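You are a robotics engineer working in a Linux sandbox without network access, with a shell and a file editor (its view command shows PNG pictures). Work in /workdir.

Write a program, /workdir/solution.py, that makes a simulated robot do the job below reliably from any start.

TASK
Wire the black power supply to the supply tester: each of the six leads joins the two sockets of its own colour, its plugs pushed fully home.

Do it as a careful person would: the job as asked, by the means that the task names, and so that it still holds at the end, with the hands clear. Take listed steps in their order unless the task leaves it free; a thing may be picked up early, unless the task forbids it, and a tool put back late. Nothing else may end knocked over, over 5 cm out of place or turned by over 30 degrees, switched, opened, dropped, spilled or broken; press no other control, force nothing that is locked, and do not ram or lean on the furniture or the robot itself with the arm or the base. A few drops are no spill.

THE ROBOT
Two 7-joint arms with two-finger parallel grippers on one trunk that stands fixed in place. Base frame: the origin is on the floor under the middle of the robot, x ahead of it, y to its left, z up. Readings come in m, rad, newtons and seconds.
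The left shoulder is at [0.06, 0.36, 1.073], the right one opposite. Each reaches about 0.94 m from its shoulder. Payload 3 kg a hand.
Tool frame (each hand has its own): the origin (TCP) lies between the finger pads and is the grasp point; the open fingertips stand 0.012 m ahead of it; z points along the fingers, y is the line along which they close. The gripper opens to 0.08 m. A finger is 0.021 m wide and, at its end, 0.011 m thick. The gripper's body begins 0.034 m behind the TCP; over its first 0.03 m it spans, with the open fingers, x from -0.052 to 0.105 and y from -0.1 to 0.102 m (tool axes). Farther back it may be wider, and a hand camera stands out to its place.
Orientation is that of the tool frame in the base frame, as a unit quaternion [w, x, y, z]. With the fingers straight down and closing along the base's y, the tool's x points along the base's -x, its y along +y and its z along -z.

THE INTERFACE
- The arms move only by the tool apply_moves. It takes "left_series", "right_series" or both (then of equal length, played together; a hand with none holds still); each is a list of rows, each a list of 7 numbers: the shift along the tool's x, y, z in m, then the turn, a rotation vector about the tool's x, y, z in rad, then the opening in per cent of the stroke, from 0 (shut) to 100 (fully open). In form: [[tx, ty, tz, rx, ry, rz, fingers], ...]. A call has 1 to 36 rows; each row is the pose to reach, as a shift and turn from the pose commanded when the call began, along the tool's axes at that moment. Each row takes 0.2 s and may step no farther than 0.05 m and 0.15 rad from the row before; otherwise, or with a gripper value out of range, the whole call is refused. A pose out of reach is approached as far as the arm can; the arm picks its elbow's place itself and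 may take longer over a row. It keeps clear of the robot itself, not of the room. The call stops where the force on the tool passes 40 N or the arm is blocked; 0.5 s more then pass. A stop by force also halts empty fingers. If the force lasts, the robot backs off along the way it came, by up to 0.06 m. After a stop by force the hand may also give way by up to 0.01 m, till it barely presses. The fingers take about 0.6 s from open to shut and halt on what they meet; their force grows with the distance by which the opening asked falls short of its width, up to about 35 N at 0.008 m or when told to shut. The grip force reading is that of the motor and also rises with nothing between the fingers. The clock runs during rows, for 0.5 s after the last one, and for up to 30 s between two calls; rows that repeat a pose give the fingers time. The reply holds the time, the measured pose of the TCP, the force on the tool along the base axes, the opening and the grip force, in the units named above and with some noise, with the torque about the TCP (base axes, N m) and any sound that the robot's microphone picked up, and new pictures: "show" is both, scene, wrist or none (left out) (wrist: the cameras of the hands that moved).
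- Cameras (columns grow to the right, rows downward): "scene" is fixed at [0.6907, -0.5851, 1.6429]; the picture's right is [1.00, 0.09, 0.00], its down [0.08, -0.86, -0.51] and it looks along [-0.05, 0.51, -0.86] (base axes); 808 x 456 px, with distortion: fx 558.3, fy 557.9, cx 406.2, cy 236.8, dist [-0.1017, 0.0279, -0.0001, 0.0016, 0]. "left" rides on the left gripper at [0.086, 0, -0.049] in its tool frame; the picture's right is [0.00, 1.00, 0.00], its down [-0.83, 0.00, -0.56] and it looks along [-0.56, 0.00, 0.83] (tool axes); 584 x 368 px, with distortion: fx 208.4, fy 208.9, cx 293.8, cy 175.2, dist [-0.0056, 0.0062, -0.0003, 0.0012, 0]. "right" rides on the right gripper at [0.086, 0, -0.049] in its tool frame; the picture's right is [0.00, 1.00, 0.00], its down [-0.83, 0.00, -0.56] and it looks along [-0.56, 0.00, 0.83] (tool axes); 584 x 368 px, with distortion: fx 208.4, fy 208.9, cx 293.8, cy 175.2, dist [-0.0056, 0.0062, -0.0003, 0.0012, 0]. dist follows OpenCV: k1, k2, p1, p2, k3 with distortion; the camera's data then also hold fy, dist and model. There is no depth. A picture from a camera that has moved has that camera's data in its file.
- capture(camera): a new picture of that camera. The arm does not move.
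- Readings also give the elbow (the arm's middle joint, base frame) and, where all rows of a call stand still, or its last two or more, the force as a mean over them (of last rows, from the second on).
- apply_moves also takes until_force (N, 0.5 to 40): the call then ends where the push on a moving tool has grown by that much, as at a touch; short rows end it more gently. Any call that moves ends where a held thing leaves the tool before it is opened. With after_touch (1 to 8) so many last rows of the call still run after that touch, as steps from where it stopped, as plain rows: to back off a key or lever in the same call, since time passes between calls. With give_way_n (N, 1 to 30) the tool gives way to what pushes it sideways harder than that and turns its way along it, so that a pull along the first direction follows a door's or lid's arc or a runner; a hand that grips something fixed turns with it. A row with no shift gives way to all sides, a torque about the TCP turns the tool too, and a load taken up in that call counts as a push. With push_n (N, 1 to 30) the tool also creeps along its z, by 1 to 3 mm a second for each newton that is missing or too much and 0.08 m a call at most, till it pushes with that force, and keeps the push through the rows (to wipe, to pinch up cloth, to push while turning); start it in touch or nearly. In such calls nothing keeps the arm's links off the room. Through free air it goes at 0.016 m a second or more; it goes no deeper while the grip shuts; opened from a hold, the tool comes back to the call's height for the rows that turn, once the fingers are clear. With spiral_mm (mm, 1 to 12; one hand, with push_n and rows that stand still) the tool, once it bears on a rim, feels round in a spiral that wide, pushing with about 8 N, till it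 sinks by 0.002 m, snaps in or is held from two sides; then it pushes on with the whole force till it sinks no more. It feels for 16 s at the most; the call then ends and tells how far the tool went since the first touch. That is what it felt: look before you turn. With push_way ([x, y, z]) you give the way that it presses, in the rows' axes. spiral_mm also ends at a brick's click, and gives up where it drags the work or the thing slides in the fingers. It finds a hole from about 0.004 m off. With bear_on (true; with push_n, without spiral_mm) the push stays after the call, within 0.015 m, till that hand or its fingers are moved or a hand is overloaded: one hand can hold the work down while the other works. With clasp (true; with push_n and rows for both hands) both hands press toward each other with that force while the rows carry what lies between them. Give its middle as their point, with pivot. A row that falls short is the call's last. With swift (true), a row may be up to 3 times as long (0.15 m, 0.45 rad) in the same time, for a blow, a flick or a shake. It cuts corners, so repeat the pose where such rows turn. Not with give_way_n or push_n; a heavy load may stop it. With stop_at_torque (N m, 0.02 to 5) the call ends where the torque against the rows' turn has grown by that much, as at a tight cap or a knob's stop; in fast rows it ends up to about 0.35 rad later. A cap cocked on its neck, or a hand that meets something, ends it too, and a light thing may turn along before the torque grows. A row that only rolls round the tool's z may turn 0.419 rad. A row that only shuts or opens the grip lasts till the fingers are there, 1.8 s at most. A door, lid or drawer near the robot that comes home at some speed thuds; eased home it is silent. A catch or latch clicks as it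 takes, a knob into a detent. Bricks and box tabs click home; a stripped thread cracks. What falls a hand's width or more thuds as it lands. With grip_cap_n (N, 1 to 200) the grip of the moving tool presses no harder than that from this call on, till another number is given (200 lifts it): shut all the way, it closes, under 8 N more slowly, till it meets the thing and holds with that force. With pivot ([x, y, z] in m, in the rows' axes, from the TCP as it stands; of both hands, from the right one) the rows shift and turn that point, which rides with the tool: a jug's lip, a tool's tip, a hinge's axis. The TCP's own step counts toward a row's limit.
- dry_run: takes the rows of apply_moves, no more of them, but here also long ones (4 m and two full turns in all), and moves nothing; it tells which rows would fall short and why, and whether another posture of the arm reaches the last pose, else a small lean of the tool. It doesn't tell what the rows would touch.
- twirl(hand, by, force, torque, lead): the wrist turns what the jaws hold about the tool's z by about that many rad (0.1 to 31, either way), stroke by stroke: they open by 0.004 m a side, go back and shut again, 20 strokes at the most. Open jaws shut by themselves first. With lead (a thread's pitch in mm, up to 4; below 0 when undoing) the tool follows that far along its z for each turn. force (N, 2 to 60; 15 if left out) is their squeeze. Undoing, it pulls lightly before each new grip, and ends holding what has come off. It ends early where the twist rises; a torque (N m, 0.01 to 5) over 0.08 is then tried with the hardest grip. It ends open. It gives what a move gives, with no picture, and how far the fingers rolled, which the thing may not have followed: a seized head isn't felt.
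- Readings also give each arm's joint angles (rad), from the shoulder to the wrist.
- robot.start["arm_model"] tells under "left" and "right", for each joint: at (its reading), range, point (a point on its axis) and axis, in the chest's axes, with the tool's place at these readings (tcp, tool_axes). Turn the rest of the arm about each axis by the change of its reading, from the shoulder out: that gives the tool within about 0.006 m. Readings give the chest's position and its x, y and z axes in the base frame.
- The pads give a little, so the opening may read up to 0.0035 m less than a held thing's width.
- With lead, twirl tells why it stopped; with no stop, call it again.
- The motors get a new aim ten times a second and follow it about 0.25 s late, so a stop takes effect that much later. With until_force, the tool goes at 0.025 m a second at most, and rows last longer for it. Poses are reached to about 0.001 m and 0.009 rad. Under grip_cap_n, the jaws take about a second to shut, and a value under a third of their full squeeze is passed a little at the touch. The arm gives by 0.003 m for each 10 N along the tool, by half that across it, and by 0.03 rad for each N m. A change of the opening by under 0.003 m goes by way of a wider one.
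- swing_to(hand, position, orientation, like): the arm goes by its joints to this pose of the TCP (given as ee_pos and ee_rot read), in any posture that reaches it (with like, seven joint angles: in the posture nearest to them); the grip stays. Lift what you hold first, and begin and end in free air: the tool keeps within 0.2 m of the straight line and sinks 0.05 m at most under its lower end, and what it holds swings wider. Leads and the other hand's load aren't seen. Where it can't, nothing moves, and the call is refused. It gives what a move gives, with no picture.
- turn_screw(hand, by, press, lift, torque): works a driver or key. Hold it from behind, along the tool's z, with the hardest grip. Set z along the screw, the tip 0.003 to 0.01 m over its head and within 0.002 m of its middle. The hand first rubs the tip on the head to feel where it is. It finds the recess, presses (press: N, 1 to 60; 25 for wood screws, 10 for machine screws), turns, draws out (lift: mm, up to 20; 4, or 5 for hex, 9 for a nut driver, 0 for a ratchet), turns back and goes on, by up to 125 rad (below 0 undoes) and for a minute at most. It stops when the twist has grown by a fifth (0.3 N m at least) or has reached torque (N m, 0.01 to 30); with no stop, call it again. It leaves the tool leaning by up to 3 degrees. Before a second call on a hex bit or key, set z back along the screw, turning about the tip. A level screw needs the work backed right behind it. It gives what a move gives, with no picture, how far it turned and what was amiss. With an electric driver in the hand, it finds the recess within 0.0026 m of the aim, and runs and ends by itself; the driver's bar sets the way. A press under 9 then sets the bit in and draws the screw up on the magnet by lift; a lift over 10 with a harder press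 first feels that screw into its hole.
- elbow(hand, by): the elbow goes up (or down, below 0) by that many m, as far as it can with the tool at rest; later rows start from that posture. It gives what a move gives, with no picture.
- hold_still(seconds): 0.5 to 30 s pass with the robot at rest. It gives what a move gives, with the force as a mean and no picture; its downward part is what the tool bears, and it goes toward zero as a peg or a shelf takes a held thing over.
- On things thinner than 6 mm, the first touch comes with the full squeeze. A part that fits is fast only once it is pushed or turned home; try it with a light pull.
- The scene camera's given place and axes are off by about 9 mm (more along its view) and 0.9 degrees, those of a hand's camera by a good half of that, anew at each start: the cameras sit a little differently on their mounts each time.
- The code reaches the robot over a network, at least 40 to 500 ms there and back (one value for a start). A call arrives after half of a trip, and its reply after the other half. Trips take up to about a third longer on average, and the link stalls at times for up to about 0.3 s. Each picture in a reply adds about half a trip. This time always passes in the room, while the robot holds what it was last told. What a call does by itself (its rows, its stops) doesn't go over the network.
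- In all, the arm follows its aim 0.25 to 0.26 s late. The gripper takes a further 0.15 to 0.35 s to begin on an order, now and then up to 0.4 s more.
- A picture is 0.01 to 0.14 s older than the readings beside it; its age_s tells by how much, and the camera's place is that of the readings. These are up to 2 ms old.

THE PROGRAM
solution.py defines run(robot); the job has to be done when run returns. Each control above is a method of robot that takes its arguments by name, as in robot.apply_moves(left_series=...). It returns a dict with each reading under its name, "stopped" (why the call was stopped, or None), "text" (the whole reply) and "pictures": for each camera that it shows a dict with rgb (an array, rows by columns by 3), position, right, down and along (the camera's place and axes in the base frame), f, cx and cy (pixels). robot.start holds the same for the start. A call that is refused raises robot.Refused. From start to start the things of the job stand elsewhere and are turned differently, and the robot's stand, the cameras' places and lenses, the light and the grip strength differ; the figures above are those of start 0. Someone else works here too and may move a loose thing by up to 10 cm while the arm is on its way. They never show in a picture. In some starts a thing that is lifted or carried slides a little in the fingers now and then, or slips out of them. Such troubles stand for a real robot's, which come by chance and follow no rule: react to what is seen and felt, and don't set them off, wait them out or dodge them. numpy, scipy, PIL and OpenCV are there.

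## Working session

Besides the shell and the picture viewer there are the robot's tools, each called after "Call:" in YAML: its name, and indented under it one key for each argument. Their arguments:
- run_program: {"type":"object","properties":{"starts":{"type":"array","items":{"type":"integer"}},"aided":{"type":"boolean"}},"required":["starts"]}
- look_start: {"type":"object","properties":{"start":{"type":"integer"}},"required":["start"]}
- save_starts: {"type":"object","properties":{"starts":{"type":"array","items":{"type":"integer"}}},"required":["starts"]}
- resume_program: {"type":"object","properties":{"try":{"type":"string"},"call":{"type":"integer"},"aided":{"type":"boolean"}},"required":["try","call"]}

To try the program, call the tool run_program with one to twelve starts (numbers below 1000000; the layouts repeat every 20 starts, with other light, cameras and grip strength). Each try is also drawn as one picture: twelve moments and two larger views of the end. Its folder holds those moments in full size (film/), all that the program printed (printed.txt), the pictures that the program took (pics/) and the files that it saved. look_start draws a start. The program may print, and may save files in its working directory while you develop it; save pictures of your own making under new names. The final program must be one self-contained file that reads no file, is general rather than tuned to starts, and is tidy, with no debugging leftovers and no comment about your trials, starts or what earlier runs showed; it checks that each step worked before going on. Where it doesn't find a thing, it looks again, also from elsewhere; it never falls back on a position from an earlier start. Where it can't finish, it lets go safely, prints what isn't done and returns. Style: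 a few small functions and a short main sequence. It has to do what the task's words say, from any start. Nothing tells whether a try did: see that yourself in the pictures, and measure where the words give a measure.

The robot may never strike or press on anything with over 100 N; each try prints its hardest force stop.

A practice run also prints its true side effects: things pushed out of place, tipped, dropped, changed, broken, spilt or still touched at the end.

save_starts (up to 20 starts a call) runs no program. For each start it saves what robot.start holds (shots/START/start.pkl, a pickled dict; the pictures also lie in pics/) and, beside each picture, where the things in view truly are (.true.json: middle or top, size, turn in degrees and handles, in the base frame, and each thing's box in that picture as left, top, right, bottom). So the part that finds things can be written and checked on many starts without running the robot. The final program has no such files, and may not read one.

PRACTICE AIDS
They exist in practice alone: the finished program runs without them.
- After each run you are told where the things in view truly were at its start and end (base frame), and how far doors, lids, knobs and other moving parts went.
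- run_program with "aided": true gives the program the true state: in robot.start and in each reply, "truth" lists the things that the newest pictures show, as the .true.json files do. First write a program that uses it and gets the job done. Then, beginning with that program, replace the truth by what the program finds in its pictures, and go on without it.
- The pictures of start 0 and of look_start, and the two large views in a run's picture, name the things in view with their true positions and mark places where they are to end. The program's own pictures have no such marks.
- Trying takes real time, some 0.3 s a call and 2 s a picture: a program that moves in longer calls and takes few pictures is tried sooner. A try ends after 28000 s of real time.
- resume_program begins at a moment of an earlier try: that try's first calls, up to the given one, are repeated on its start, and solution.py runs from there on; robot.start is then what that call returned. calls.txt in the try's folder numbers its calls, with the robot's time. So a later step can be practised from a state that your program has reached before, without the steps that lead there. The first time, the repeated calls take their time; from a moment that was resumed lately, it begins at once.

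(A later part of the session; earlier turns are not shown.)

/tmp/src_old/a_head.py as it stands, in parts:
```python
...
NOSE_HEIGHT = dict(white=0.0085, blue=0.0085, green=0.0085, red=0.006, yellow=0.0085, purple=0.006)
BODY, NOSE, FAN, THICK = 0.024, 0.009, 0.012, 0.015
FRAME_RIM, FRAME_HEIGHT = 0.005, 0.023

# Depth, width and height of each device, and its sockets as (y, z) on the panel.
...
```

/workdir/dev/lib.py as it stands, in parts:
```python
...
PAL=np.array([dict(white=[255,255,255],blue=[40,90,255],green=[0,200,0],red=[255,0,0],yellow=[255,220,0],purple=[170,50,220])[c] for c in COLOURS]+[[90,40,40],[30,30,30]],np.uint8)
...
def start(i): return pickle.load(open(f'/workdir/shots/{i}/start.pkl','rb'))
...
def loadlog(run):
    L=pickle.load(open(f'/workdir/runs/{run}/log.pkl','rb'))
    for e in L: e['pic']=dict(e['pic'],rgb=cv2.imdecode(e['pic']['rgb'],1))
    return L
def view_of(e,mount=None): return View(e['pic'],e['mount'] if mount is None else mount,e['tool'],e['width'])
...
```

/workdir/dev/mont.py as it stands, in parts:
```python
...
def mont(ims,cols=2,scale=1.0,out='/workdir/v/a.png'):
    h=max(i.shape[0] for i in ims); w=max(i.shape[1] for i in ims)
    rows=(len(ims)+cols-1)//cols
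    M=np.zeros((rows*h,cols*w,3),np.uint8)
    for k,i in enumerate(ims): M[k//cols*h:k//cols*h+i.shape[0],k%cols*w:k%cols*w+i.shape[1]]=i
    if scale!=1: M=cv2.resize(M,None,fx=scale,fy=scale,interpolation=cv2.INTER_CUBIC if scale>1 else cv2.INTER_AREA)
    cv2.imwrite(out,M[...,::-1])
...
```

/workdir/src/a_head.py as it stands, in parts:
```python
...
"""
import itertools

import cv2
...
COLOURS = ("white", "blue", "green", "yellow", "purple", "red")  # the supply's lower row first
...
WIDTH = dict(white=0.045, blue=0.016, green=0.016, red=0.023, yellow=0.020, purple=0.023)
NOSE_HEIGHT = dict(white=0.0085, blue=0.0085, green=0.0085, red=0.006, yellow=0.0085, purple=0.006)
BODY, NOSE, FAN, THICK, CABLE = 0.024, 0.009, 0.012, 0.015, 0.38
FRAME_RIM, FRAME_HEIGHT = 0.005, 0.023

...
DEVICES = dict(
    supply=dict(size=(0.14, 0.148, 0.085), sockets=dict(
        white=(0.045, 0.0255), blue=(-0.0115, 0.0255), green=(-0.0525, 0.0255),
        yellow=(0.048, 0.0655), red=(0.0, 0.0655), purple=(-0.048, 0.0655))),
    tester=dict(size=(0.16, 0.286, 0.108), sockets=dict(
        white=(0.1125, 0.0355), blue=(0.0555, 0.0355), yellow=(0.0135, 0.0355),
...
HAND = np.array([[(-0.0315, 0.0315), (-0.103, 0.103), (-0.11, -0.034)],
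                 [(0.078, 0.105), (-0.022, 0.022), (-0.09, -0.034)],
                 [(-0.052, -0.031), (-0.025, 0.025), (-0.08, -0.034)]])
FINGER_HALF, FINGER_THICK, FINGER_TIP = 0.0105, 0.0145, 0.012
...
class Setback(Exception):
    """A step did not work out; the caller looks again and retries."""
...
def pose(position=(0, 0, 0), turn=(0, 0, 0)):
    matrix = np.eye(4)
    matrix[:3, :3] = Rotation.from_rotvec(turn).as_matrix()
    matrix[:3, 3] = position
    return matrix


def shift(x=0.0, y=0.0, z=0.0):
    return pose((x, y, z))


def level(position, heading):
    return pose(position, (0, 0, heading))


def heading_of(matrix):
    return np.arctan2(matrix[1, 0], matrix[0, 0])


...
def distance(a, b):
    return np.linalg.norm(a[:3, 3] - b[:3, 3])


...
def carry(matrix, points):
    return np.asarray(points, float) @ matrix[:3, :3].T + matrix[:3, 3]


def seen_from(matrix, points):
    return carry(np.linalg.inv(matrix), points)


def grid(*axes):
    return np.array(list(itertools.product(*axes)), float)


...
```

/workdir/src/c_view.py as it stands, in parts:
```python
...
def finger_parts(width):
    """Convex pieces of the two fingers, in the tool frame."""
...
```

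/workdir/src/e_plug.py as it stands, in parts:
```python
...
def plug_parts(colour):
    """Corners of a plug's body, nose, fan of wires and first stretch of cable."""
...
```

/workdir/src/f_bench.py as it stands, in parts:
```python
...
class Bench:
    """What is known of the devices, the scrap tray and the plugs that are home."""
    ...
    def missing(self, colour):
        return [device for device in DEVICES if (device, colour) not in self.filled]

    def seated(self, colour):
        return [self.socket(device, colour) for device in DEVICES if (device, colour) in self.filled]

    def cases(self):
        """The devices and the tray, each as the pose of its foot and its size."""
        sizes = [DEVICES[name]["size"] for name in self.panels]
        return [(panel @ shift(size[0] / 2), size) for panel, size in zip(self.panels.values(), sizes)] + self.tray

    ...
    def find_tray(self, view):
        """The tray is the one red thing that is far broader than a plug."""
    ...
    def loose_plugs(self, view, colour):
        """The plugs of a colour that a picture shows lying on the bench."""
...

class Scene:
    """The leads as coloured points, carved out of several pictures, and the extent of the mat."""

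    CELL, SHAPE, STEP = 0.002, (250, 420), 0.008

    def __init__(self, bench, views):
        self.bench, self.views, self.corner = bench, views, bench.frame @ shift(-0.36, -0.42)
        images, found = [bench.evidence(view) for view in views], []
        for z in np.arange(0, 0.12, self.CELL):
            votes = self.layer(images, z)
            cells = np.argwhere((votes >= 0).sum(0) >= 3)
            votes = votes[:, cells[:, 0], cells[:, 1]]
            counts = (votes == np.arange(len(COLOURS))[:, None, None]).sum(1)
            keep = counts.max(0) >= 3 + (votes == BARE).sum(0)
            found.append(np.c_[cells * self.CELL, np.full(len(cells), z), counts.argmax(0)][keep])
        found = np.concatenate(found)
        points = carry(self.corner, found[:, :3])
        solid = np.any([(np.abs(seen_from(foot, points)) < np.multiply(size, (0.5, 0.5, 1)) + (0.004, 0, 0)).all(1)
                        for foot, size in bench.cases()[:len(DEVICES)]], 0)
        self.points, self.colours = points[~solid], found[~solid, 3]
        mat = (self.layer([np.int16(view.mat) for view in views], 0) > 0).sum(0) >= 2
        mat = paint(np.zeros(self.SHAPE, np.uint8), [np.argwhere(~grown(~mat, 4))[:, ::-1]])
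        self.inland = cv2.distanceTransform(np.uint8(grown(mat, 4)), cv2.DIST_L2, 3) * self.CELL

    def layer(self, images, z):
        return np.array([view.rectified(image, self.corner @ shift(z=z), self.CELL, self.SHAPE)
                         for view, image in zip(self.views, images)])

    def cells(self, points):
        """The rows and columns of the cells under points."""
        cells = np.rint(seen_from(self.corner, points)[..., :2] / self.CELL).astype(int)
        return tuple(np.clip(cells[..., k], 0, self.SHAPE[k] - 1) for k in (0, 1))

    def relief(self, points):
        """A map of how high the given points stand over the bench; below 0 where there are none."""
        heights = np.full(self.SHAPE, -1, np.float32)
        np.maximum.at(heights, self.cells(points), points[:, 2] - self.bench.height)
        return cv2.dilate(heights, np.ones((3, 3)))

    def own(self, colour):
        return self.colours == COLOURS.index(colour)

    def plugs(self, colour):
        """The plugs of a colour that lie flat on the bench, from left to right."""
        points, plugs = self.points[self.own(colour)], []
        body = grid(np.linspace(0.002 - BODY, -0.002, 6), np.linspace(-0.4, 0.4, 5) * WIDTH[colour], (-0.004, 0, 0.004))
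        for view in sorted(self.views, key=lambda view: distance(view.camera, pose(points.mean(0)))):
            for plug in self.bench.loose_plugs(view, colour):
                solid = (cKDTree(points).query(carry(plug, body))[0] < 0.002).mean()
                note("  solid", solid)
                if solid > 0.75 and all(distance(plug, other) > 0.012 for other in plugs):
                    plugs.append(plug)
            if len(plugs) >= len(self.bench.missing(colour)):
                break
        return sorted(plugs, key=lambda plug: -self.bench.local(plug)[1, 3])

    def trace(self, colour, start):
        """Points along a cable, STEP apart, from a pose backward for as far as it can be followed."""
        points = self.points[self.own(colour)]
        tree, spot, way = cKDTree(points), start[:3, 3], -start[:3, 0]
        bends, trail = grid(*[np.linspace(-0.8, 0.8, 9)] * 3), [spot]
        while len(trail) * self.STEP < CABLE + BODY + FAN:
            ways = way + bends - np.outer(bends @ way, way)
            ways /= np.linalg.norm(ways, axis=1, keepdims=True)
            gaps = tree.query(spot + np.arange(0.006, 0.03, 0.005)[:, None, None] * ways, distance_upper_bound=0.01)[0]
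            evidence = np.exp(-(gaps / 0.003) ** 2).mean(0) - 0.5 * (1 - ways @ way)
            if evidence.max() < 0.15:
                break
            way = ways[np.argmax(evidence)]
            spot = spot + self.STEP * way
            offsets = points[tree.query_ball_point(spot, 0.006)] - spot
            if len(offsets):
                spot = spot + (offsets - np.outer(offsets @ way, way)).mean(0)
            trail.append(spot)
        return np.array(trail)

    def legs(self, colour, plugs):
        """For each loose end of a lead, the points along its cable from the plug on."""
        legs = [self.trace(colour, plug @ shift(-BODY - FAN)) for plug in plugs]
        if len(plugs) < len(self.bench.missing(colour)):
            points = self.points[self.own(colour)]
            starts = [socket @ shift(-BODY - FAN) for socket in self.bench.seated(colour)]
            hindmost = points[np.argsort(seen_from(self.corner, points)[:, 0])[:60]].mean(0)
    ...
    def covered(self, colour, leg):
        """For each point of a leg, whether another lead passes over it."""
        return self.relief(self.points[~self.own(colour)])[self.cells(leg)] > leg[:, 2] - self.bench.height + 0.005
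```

View /workdir/start0/pics/000_scene.png

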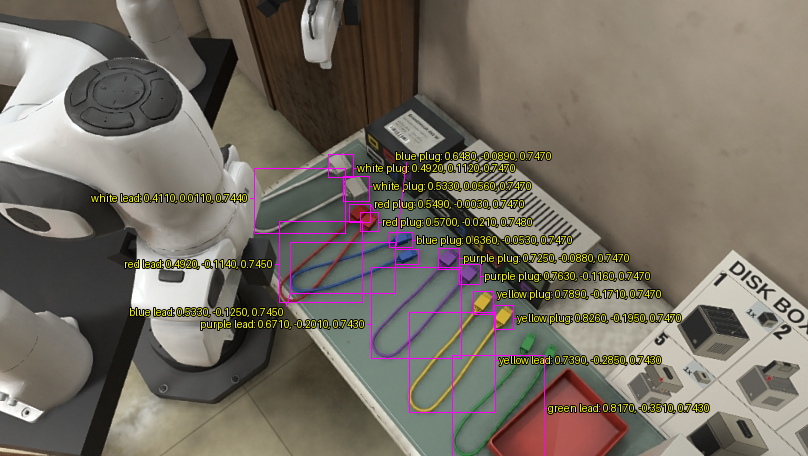

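```bash
cd /workdir; cat dev/e5.py; cat dev/t15.py; cat dev/mont.py; ls runs/008_start5 runs/007_start5; dev/n 008_start5 1 60
```

```text
def scan4(crew, arm):
    views = []
    for x, y, tilt in ((-0.08, 0.22, 12), (-0.08, -0.08, 12), (-0.25, -0.06, 42), (-0.25, 0.2, 42)):
        goal = crew.bench.frame @ shift(x, y, 0.25) @ lean(tilt) @ shift(-0.086, 0, 0.049)
        plan = crew.plan([goal], [arm])
        if plan:
            crew.travel(*plan, goal)
            views.append(arm.look())
        note("scan", x, y, plan is not None)
    return views

def run(robot):
    import pickle
    s = pickle.load(open('/workdir/shots/5/start.pkl', 'rb'))
    robot.start = dict(s, **{k: v for k, v in robot.start.items() if k != 'pictures'})
    crew = Crew.__new__(Crew)
    crew.arms = [Arm(robot, side) for side in ("left", "right")]
    crew.arms[0].mount[:] = [-0.0033, 0.0012, -0.0065, -0., -0.0055, 0.0024]
    crew.arms[1].mount[:] = [0.0019, -0.0047, -0.0049, -0.0058, 0.0126, 0.0003]
    for a in crew.arms: a.calibrated = True
    bench = crew.bench = Bench(level((0.6999, -0.1408, 0.7414), 0.7135))
    bench.panels['supply'] = level((0.5342, 0.0396, 0.7414), 0.7135)
    bench.filled = {(d, c) for d in DEVICES for c in ('white', 'yellow')}
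    arm = crew.active = min(crew.arms, key=lambda a: a.pose[2, 3])
    views = scan4(crew, arm)
    for d in DEVICES: bench.track(views[-1], d)
    plugs = bench.loose_plugs(views[-1], 'red')
    plug = max(plugs, key=lambda p: bench.local(p)[1, 3])
    arm, view, held = pick(crew, views[-1], 'red', 'tester', plug)
    arm.look(raised(arm.aim, bench.height + CARRY), until_force=4)
    for goal in path(arm.aim, sighting_pose(bench, bench.socket('tester', 'red')), 0.05, 1):
        arm.move(goal, rest=2, show='both')
        View(arm.reply['pictures'][arm.side]); View(arm.reply['pictures']['scene'])
        note('step', arm.reading('ft_force'))
    view = arm.look()
    bench.track(view, 'tester')
    ok = push_home(arm, bench, 'red', 'tester', held, 4)
    sock = bench.socket('tester', 'red')
    for k in range(14):
        arm.move(pose(-0.0007 * sock[:3, 0]) @ arm.aim, rest=3)
        note('pull', k, vector_of(between(sock, arm.pose @ held))[0], arm.reading('ft_force') @ sock[:3, 0])
        if 'pop' in str(arm.reply.get('heard')): break
    arm.go(pose(-0.02 * sock[:3, 0]) @ arm.aim)
    view = arm.look(sighting_pose(bench, sock))
    bench.track(view, 'tester')
    ok = push_home(arm, bench, 'red', 'tester', held, 4)
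    release(arm, 0.003, raised(pose(-0.008 * sock[:3, 0]) @ arm.aim, bench.height + SAFE))
    bench.filled.add(('tester', 'red'))
    scan4(crew, arm)
    import pickle
    pickle.dump(bench.panels, open('panels.pkl', 'wb'))
from lib import *
P=pickle.load(open('/workdir/dev/panels.pkl','rb'))
TOUR=((-0.12,0.06),(-0.19,0.14),(-0.27,0.03),(-0.22,-0.13),(-0.14,-0.08))
for i in eval(sys.argv[1]):
    T=P[i]; S=T@shift(0,0.25)
    c=fake_crew(i,vector_of(T)[[0,1,2,5]],vector_of(S)[[0,1,2,5]])
    s=''
    for m in (0.2,0.15,0.1,0.05,0,-0.05,-0.1):
        for arm in c.arms:
            p=c.plan([T@shift(x,m+y,0.2)@lean(30) for x,y in TOUR],[arm])
            s+=p[0].side[0] if p else '.'
        s+=' '
    print(i,s)
import pickle,sys,cv2,numpy as np
def mont(ims,cols=2,scale=1.0,out='/workdir/v/a.png'):
    h=max(i.shape[0] for i in ims); w=max(i.shape[1] for i in ims)
    rows=(len(ims)+cols-1)//cols
    M=np.zeros((rows*h,cols*w,3),np.uint8)
    for k,i in enumerate(ims): M[k//cols*h:k//cols*h+i.shape[0],k%cols*w:k%cols*w+i.shape[1]]=i
    if scale!=1: M=cv2.resize(M,None,fx=scale,fy=scale,interpolation=cv2.INTER_CUBIC if scale>1 else cv2.INTER_AREA)
    cv2.imwrite(out,M[...,::-1])
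if __name__=='__main__':
    L=pickle.load(open(sys.argv[1]+'/log.pkl','rb'))
    idx=eval(sys.argv[2]); 
    mont([L[i]['pic']['rgb'] for i in idx],int(sys.argv[3]),float(sys.argv[4]))
runs/007_start5:
calls.txt
film
film.png
log.pkl
notes.txt
pics
printed.txt
solution.py

runs/008_start5:
calls.txt
film
film.png
log.pkl
notes.txt
panels.pkl
pics
printed.txt
solution.py
[2 569 v0] scan -0.08 0.22 True
[6 576 v1] scan -0.08 -0.08 True
[10 587 v2] scan -0.25 -0.06 True
[12 591 v3] scan -0.25 0.2 True
[12 591 v3] plug red 0.8695 0.9783 [-0.0953 0.177 0.0073 0.0147 0.0426 -0.1669] err [-0.7 1.6 1.7] -0 tilt 90
[12 591 v3] plug red 0.8405 0.8646 [-0.0982 0.1397 0.0071 -0.0344 0.1032 -0.1287] err [-0.9 1.1 1.5] -2 tilt 90
[16 604 v4] plug red 0.8318 0.8061 [-0.0969 0.1775 0.0074 -0.0039 -0.0309 -0.1736] err [-2.4 1.8 1.8] -0 tilt 90
[16 604 v4] plug red 0.7272 0.7396 [-0.0985 0.1398 0.0068 -0.1066 -0.0967 -0.086 ] err [-1.2 1.2 1.2] 1 tilt 90
[22 617 v4] pinch 0.029 [-0.0011 -0. -0.001 -0.0054 0.0003 0.0003] 0.7572 [ 1.1 -0.6 0.4]
[23 618 v4] width 0.0224 0.023 30
[26 625 v7] step [-0.1 0.8 0.4]
[27 627 v9] step [ 0.7 -0.2 -0.5]
[28 629 v11] step [-0.2 -0.3 0.1]
[29 630 v13] step [-0.5 0.1 0.7]
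[30 632 v15] step [-0.2 0. -0.5]
[37 649 v16] pushed True [-0.0016 -0.0014 0.0008 -0.0056 0.0239 -0.0106] [-1.3 -1.5 0.2]
[38 650 v16] pull 0 -0.0017 0.7729
[39 652 v16] pull 1 -0.0017 0.2533
[40 654 v16] pull 2 -0.0017 3.5851
[41 655 v16] pull 3 -0.0017 6.0398
[42 657 v16] pull 4 -0.0019 7.7828
[43 658 v16] pull 5 -0.0019 8.1466
[44 660 v16] pull 6 -0.0031 8.8152
[45 661 v16] pull 7 -0.0031 7.3964
[46 663 v16] pull 8 -0.0043 8.3358
[47 664 v16] pull 9 -0.0052 8.8538
[48 666 v16] pull 10 -0.0078 3.1636
[49 667 v16] pull 11 -0.0079 2.8621
[50 669 v16] apply_moves pop None []
[50 669 v16] pull 12 -0.0097 -0.1139
[58 686 v17] pushed True [-0.0024 -0.0014 0.0007 -0.0017 0.0234 -0.0019] [-1.1 -0.1 0.2]
[64 698 v18] scan -0.08 0.22 True
[68 705 v19] scan -0.08 -0.08 True
[72 716 v20] scan -0.25 -0.06 True
[74 720 v21] scan -0.25 0.2 True
[74 720 v21] cpu 8.1823
```

```bash
cd /workdir; mkdir -p /tmp/wip; mv src/h_grasp.py /tmp/wip/h_grasp_old.py; mv src/i_steps.py /tmp/wip/i_steps_old.py
cat >> dev/lib.py <<'EOF'
def draw_scene(scene,trails=(),plugs=(),tools=(),k=1000):
    F=scene.bench.frame; pts=seen_from(F,scene.points); col=scene.colours.astype(int)
    im=np.zeros((int(.48*k)+int(.13*k),int(.82*k),3),np.uint8)+40
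    px=lambda p:(int((0.41-p[1])*k),int((0.13-p[0])*k))
    o=np.argsort(pts[:,2])
    for p,c in zip(pts[o],col[o]):
        s=0.45+0.55*min(1,p[2]/0.05)
        cv2.circle(im,px(p),1,(PAL[c]*s).tolist(),-1)
        cv2.circle(im,(px(p)[0],int((.6-p[2])*k)),1,PAL[c].tolist(),-1)
    for foot,size in scene.bench.cases():
        c=seen_from(F,carry(foot,np.array([(-.5,-.5,0),(.5,-.5,0),(.5,.5,0),(-.5,.5,0)])*size))
        cv2.polylines(im,[np.array([px(p) for p in c])],True,(150,150,150),1)
    for t in trails:
        for p in seen_from(F,t): cv2.circle(im,px(p),1,(0,255,255),-1)
        cv2.circle(im,px(seen_from(F,t)[0]),4,(0,255,255),1)
    for colour,plug in plugs:
        for part in plug_parts(colour)[:3]:
            cv2.polylines(im,[cv2.convexHull(np.array([px(p) for p in seen_from(F,carry(plug,part))],np.int32))],True,(255,128,0),1)
    for tool,op in tools:
        for part in finger_parts(op)[::2]:
            cv2.polylines(im,[cv2.convexHull(np.array([px(p) for p in seen_from(F,carry(tool,part))],np.int32))],True,(255,0,255),1)
    return im
EOF
cat > dev/t17.py <<'EOF'
from lib import *
L=loadlog('008_start5')
P=pickle.load(open('/workdir/runs/008_start5/panels.pkl','rb'))
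bench=Bench(P['tester']); bench.panels=P
bench.filled={(d,c) for d in DEVICES for c in ('white','yellow')}
idx=eval(sys.argv[1])
if idx[0]>10: bench.filled.add(('tester','red'))
views=[view_of(L[i]) for i in idx]
for v in views: bench.find_tray(v)
t=time.time()
scene=Scene(bench,views); print('scene',time.time()-t,len(scene.points))
trails=[];plugs=[]
for c in COLOURS:
    t=time.time()
    ps=scene.plugs(c) if bench.missing(c) else []
    legs=scene.legs(c,ps) if bench.missing(c) else [scene.trace(c,s@shift(-BODY-FAN)) for s in bench.seated(c)]
    print(c,len(ps),[len(l) for l in legs],[''.join('#' if x else '.' for x in scene.covered(c,l)) for l in legs],round(time.time()-t,2))
    trails+=legs; plugs+=[(c,p) for p in ps]
mont([draw_scene(scene,trails,plugs),views[-1].picture['rgb']],2,1.0)
EOF
cd dev && python3 t17.py "[0,1,2,3]"
```

```text
scene 0.3581967353820801 28198
white 0 [52, 52] ['.......................#####.....#..........##......', '..........#...........#.....#####...................'] 0.35
plug blue 0.7199614 0.8227848101265823 [-0.007  0.017  0.007 -0.029 -0.045 -1.23 ] 
plug blue 0.6805446 0.4642857142857143 [-0.034  0.234  0.008  0.    -0.008  0.336] 
  solid 0.9333333333333333
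  solid 1.0
blue 2 [52, 52] ['............#...................###......####.......', '......####......###..................##.............'] 1.62
plug green 0.8165269 0.8372093023255814 [-0.092 -0.225  0.007 -0.034  0.037  0.145] 
plug green 0.80809397 0.9662921348314607 [-0.099 -0.186  0.007 -0.096  0.029  0.159] 
  solid 0.0
  solid 0.0
plug green 0.80222756 1.0 [-0.09  -0.224  0.007 -0.098 -0.105  0.261] 
plug green 0.79608446 1.0 [-0.098 -0.186  0.007 -0.083 -0.072  0.228] 
  solid 0.0
  solid 0.0
green 0 [] [] 2.14
yellow 0 [1, 1] ['.', '.'] 0.01
plug purple 0.7027302 0.6836734693877551 [-0.052  0.006  0.007  0.067 -0.146 -0.712] 
plug purple 0.53281415 0.5353535353535354 [-0.076 -0.016  0.007  0.151 -0.088 -0.736] 
  solid 1.0
  solid 0.9777777777777777
purple 2 [52, 52] ['............##......##..............................', '.............................###......##............'] 0.92
plug red 0.7919995 0.8 [-0.099  0.179  0.007  0.041 -0.062 -0.169] 
plug red 0.69998765 0.43157894736842106 [-0.103  0.142  0.007 -0.074 -0.037 -0.084] 
  solid 1.0
  solid 0.6888888888888889
plug red 0.8695191 0.9782608695652174 [-0.099  0.179  0.007  0.015  0.043 -0.161] 
plug red 0.84050965 0.8645833333333334 [-0.102  0.141  0.007 -0.035  0.103 -0.123] 
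  solid 1.0
  solid 0.6777777777777778
plug red 0.7003658 0.5578947368421052 [-0.099  0.18   0.007  0.017 -0.048  0.831] 
  solid 0.7777777777777778
plug red 0.7223132 0.7659574468085106 [-0.099  0.177  0.007 -0.061  0.01  -0.149] 
  solid 1.0
red 1 [52, 47] ['..........###............................#######....', '######............................###..........'] 3.61
```

View /workdir/v/a.png

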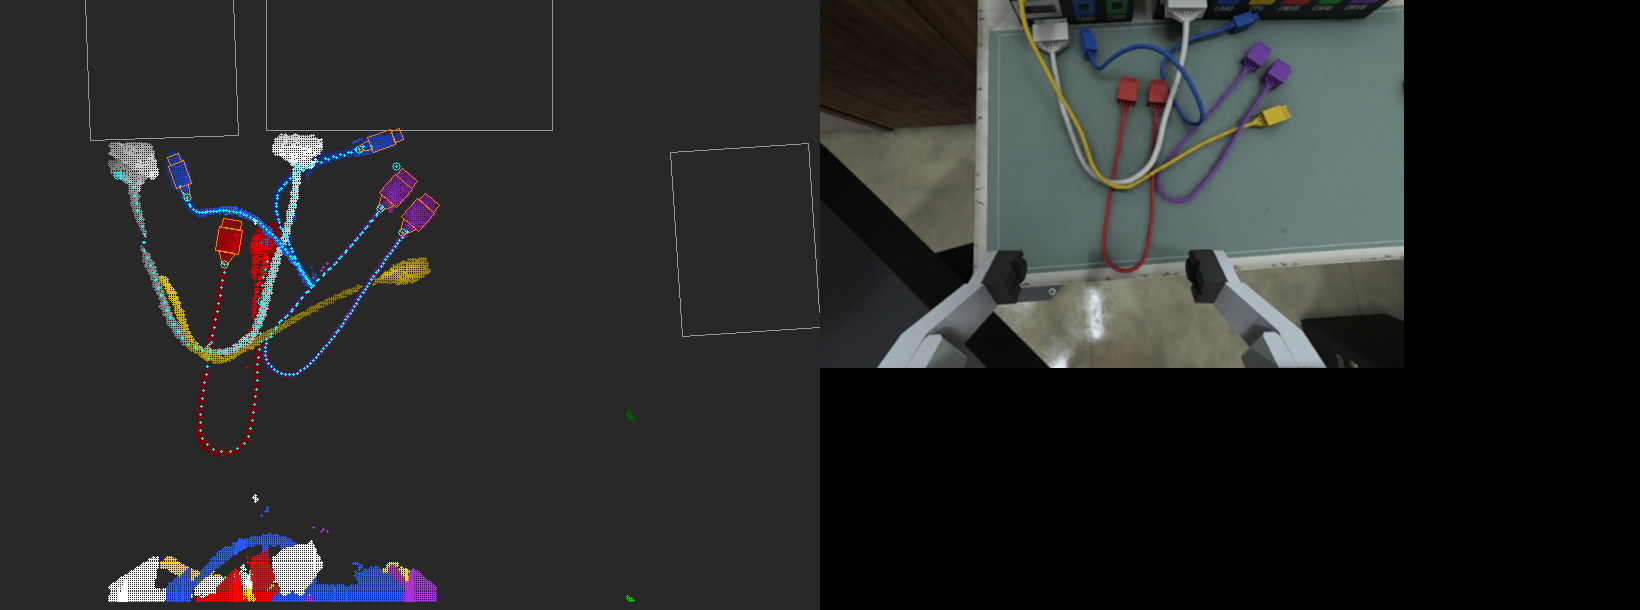

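```bash
cd /workdir; python3 - <<'EOF'
import re
p='src/f_bench.py'; s=open(p).read()
s=s.replace('''        self.points, self.colours = points[~solid], found[~solid, 3]
        mat = (self.layer([np.int16(view.mat) for view in views], 0) > 0).sum(0) >= 2
''','''        self.points, self.colours = points[~solid], found[~solid, 3]
        self.floor = self.layer(images, THICK / 2)
        mat = (self.layer([np.int16(view.mat) for view in views], 0) > 0).sum(0) >= 3
''')
s=s.replace('''    CELL, SHAPE, STEP = 0.002, (250, 420), 0.008
''','''    CELL, SHAPE, CORNER = 0.002, (250, 420), (-0.36, -0.42)
''').replace("bench.frame @ shift(-0.36, -0.42)","bench.frame @ shift(*self.CORNER)").replace("self.STEP","STEP")
s=s.replace('''    def plugs(self, colour):''','''    def whereabouts(self, colour):
        """Roughly how far left of the tester's middle a lead lies, even if only one picture shows it."""
        rows, columns = np.nonzero((self.floor == COLOURS.index(colour)).any(0))
        columns = columns[rows * self.CELL + self.CORNER[0] < -0.02]
        return np.median(columns) * self.CELL + self.CORNER[1] if len(columns) > 50 else 0.0

    def plugs(self, colour):''')
a=s.index("    def plugs(self, colour):")
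s=s[:a]+'''    def plugs(self, colour):
        """The plugs of a colour that lie flat on the bench."""
        points, plugs = self.points[self.own(colour)], []
        body = grid(np.linspace(0.002 - BODY, -0.002, 6), np.linspace(-0.4, 0.4, 5) * WIDTH[colour], (-0.004, 0, 0.004))
        for view in sorted(self.views, key=lambda view: distance(view.camera, pose(points.mean(0)))):
            for plug in self.bench.loose_plugs(view, colour):
                solid = (cKDTree(points).query(carry(plug, body))[0] < 0.002).mean()
                note("  solid", solid)
                if solid > 0.75 and all(distance(plug, other) > 0.012 for other in plugs):
                    plugs.append(plug)
            if len(plugs) >= len(self.bench.missing(colour)):
                break
        return plugs[:len(self.bench.missing(colour))]

    def trace(self, colour, start):
        """Points STEP apart along a lead, from the nose of a plug for as far as it can be followed."""
        points = self.points[self.own(colour)]
        trail = list(carry(start, grid(NOSE - np.arange(0, PLUG, STEP), (0,), (0,))))
        tree, spot, way = cKDTree(points), trail[-1], -start[:3, 0]
        bends = grid(*[np.linspace(-0.8, 0.8, 9)] * 3)
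        while len(trail) * STEP < LEAD:
            ways = way + bends - np.outer(bends @ way, way)
            ways /= np.linalg.norm(ways, axis=1, keepdims=True)
            gaps = tree.query(spot + np.arange(0.006, 0.03, 0.005)[:, None, None] * ways, distance_upper_bound=0.01)[0]
            evidence = np.exp(-(gaps / 0.003) ** 2).mean(0) - 0.5 * (1 - ways @ way)
            if evidence.max() < 0.15:
                break
            way = ways[np.argmax(evidence)]
            spot = spot + STEP * way
            offsets = points[tree.query_ball_point(spot, 0.006)] - spot
            if len(offsets):
                spot = spot + (offsets - np.outer(offsets @ way, way)).mean(0)
            trail.append(spot)
        return np.array(trail)

    def ends(self, colour):
        """The loose ends of a lead, each with the device that is on its side."""
        bench, points = self.bench, self.points[self.own(colour)]
        if len(points) < 100:
            raise Setback(f"the {colour} lead is nowhere to be seen")
        plugs, missing = self.plugs(colour), bench.missing(colour)
        ends = [(plug, self.trace(colour, plug)) for plug in plugs]
        if len(plugs) < len(missing):
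            starts = plugs + bench.seated(colour)
            trails = [self.trace(colour, start) for start in starts]
            trails = [np.pad(trail, ((0, int(LEAD / STEP) + 1 - len(trail)), (0, 0)), "edge") for trail in trails]
            if not starts:
                bend = points[np.argsort(seen_from(self.corner, points)[:, 0])[:60]].mean(0)
                starts = [level(bend, heading_of(self.corner) + turn) @ shift(PLUG - NOSE) for turn in (-1.9, 1.9)]
                trails = [self.trace(colour, start)[int(PLUG / STEP):] for start in starts]
            ends += [(None, trail[::-1]) for trail in trails]
        ends.sort(key=lambda end: -seen_from(bench.frame, end[1][:12].mean(0))[1])
        return [End(colour, device, *end) for device, end in zip(missing, ends)]

    def covered(self, end):
        """For each point of a loose end, whether another lead passes over it."""
        above = self.relief(self.points[~self.own(end.colour)])[self.cells(end.trail)]
        return above > end.trail[:, 2] - self.bench.height + 0.005

    def hindrance(self, tool, opening, wanted):
        """How many points the fingers would land on or trap, beside the wanted ones, or the palm would crush."""
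        near = np.abs(self.points[:, :2] - tool[:2, 3]).max(1) < 0.12
        side, points = opening / 2 + FINGER_THICK, self.points[near]
        jaws = ((-FINGER_HALF, FINGER_HALF), (-side, side), (-0.034, FINGER_TIP))
        caught = pressed(tool, points[~wanted[near]], jaws) > 0
        points = points[(points[:, 2] > self.bench.height + 0.008) & ~wanted[near]]
        x, _, z = seen_from(self.bench.frame, points).T
        give = np.clip(z - 0.016, 0.002, np.clip(-0.4 * x - 0.016, 0.004, 0.025))
        return caught.sum() + (np.max([pressed(tool, points, box) for box in HAND], 0) > give).sum()


'''
s=s.replace('''class Scene:
''','''End = collections.namedtuple("End", "colour device plug trail")  # plug is None unless it is seen lying flat


def pressed(tool, points, box):
    """How far a box of the hand, coming straight down to the tool's pose, would push each point down."""
    depths = (np.transpose(box)[:, None] - seen_from(tool, points)) / (1e-9 - tool[2, :3])
    enter, leave = depths.min(0).max(1), depths.max(0).min(1)
    return np.where(leave > enter, leave, 0.0)


class Scene:
''')
open(p,'w').write(s)
p='src/a_head.py'; s=open(p).read()
s=s.replace("import itertools\n","import collections\nimport itertools\n")
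s=s.replace("BODY, NOSE, FAN, THICK, CABLE = 0.024, 0.009, 0.012, 0.015, 0.38\n","BODY, NOSE, FAN, THICK = 0.024, 0.009, 0.012, 0.015\nPLUG, LEAD, STEP = NOSE + BODY + FAN, 0.48, 0.008  # lengths of a plug, a whole lead and a step along it\n")
open(p,'w').write(s)
EOF
cat > dev/t17.py <<'EOF'
from lib import *
L=loadlog('008_start5')
P=pickle.load(open('/workdir/runs/008_start5/panels.pkl','rb'))
bench=Bench(P['tester']); bench.panels=P
bench.filled={(d,c) for d in DEVICES for c in ('white','yellow')}-{('tester','yellow')}
idx=eval(sys.argv[1])
if idx[0]>10: bench.filled.add(('tester','red'))
views=[view_of(L[i]) for i in idx]
for v in views: bench.find_tray(v)
def note(*a): pass
scene=Scene(bench,views)
LEAD=0.6
for c in ('purple','red','blue'):
    ends=scene.ends(c)
    print(c,scene.whereabouts(c),[(e.device,e.plug is not None,len(e.trail)) for e in ends])
    if len(ends)==2 and all(e.plug is not None for e in ends):
        for a,b in (ends,ends[::-1]):
            d=np.linalg.norm(a.trail-b.trail[5],axis=1); k=d[20:].argmin()+20
            print('  length',(k+5)*STEP,d[k],np.linalg.norm(np.diff(a.trail[:k+1],axis=0),axis=1).sum()+5*STEP)
EOF
cd dev && python3 t17.py "[0,1,2,3]"
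```

```text
plug purple 0.7027302 0.6836734693877551 [-0.052  0.006  0.007  0.067 -0.146 -0.712] 
plug purple 0.53281415 0.5353535353535354 [-0.076 -0.016  0.007  0.151 -0.088 -0.736] 
  solid 1.0
  solid 0.9777777777777777
purple 0.040000000000000036 [('supply', True, 60), ('tester', True, 60)]
  length 0.496 0.003757782615857818 0.49996505656307594
  length 0.496 0.0021377907585814803 0.4990317346163066
plug red 0.7919995 0.8 [-0.099  0.179  0.007  0.041 -0.062 -0.169] 
plug red 0.69998765 0.43157894736842106 [-0.103  0.142  0.007 -0.074 -0.037 -0.084] 
  solid 1.0
  solid 0.6888888888888889
plug red 0.8695191 0.9782608695652174 [-0.099  0.179  0.007  0.015  0.043 -0.161] 
plug red 0.84050965 0.8645833333333334 [-0.102  0.141  0.007 -0.035  0.103 -0.123] 
  solid 1.0
  solid 0.6777777777777778
plug red 0.7003658 0.5578947368421052 [-0.099  0.18   0.007  0.017 -0.048  0.831] 
  solid 0.7777777777777778
plug red 0.7223132 0.7659574468085106 [-0.099  0.177  0.007 -0.061  0.01  -0.149] 
  solid 1.0
red 0.16999999999999998 [('supply', True, 60), ('tester', False, 61)]
plug blue 0.7199614 0.8227848101265823 [-0.007  0.017  0.007 -0.029 -0.045 -1.23 ] 
plug blue 0.6805446 0.4642857142857143 [-0.034  0.234  0.008  0.    -0.008  0.336] 
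  solid 0.9333333333333333
  solid 1.0
blue 0.13800000000000007 [('supply', True, 60), ('tester', True, 60)]
  length 0.488 0.0033725668367307294 0.49268808638935774
  length 0.488 0.004037627412080885 0.4926818148346429
```

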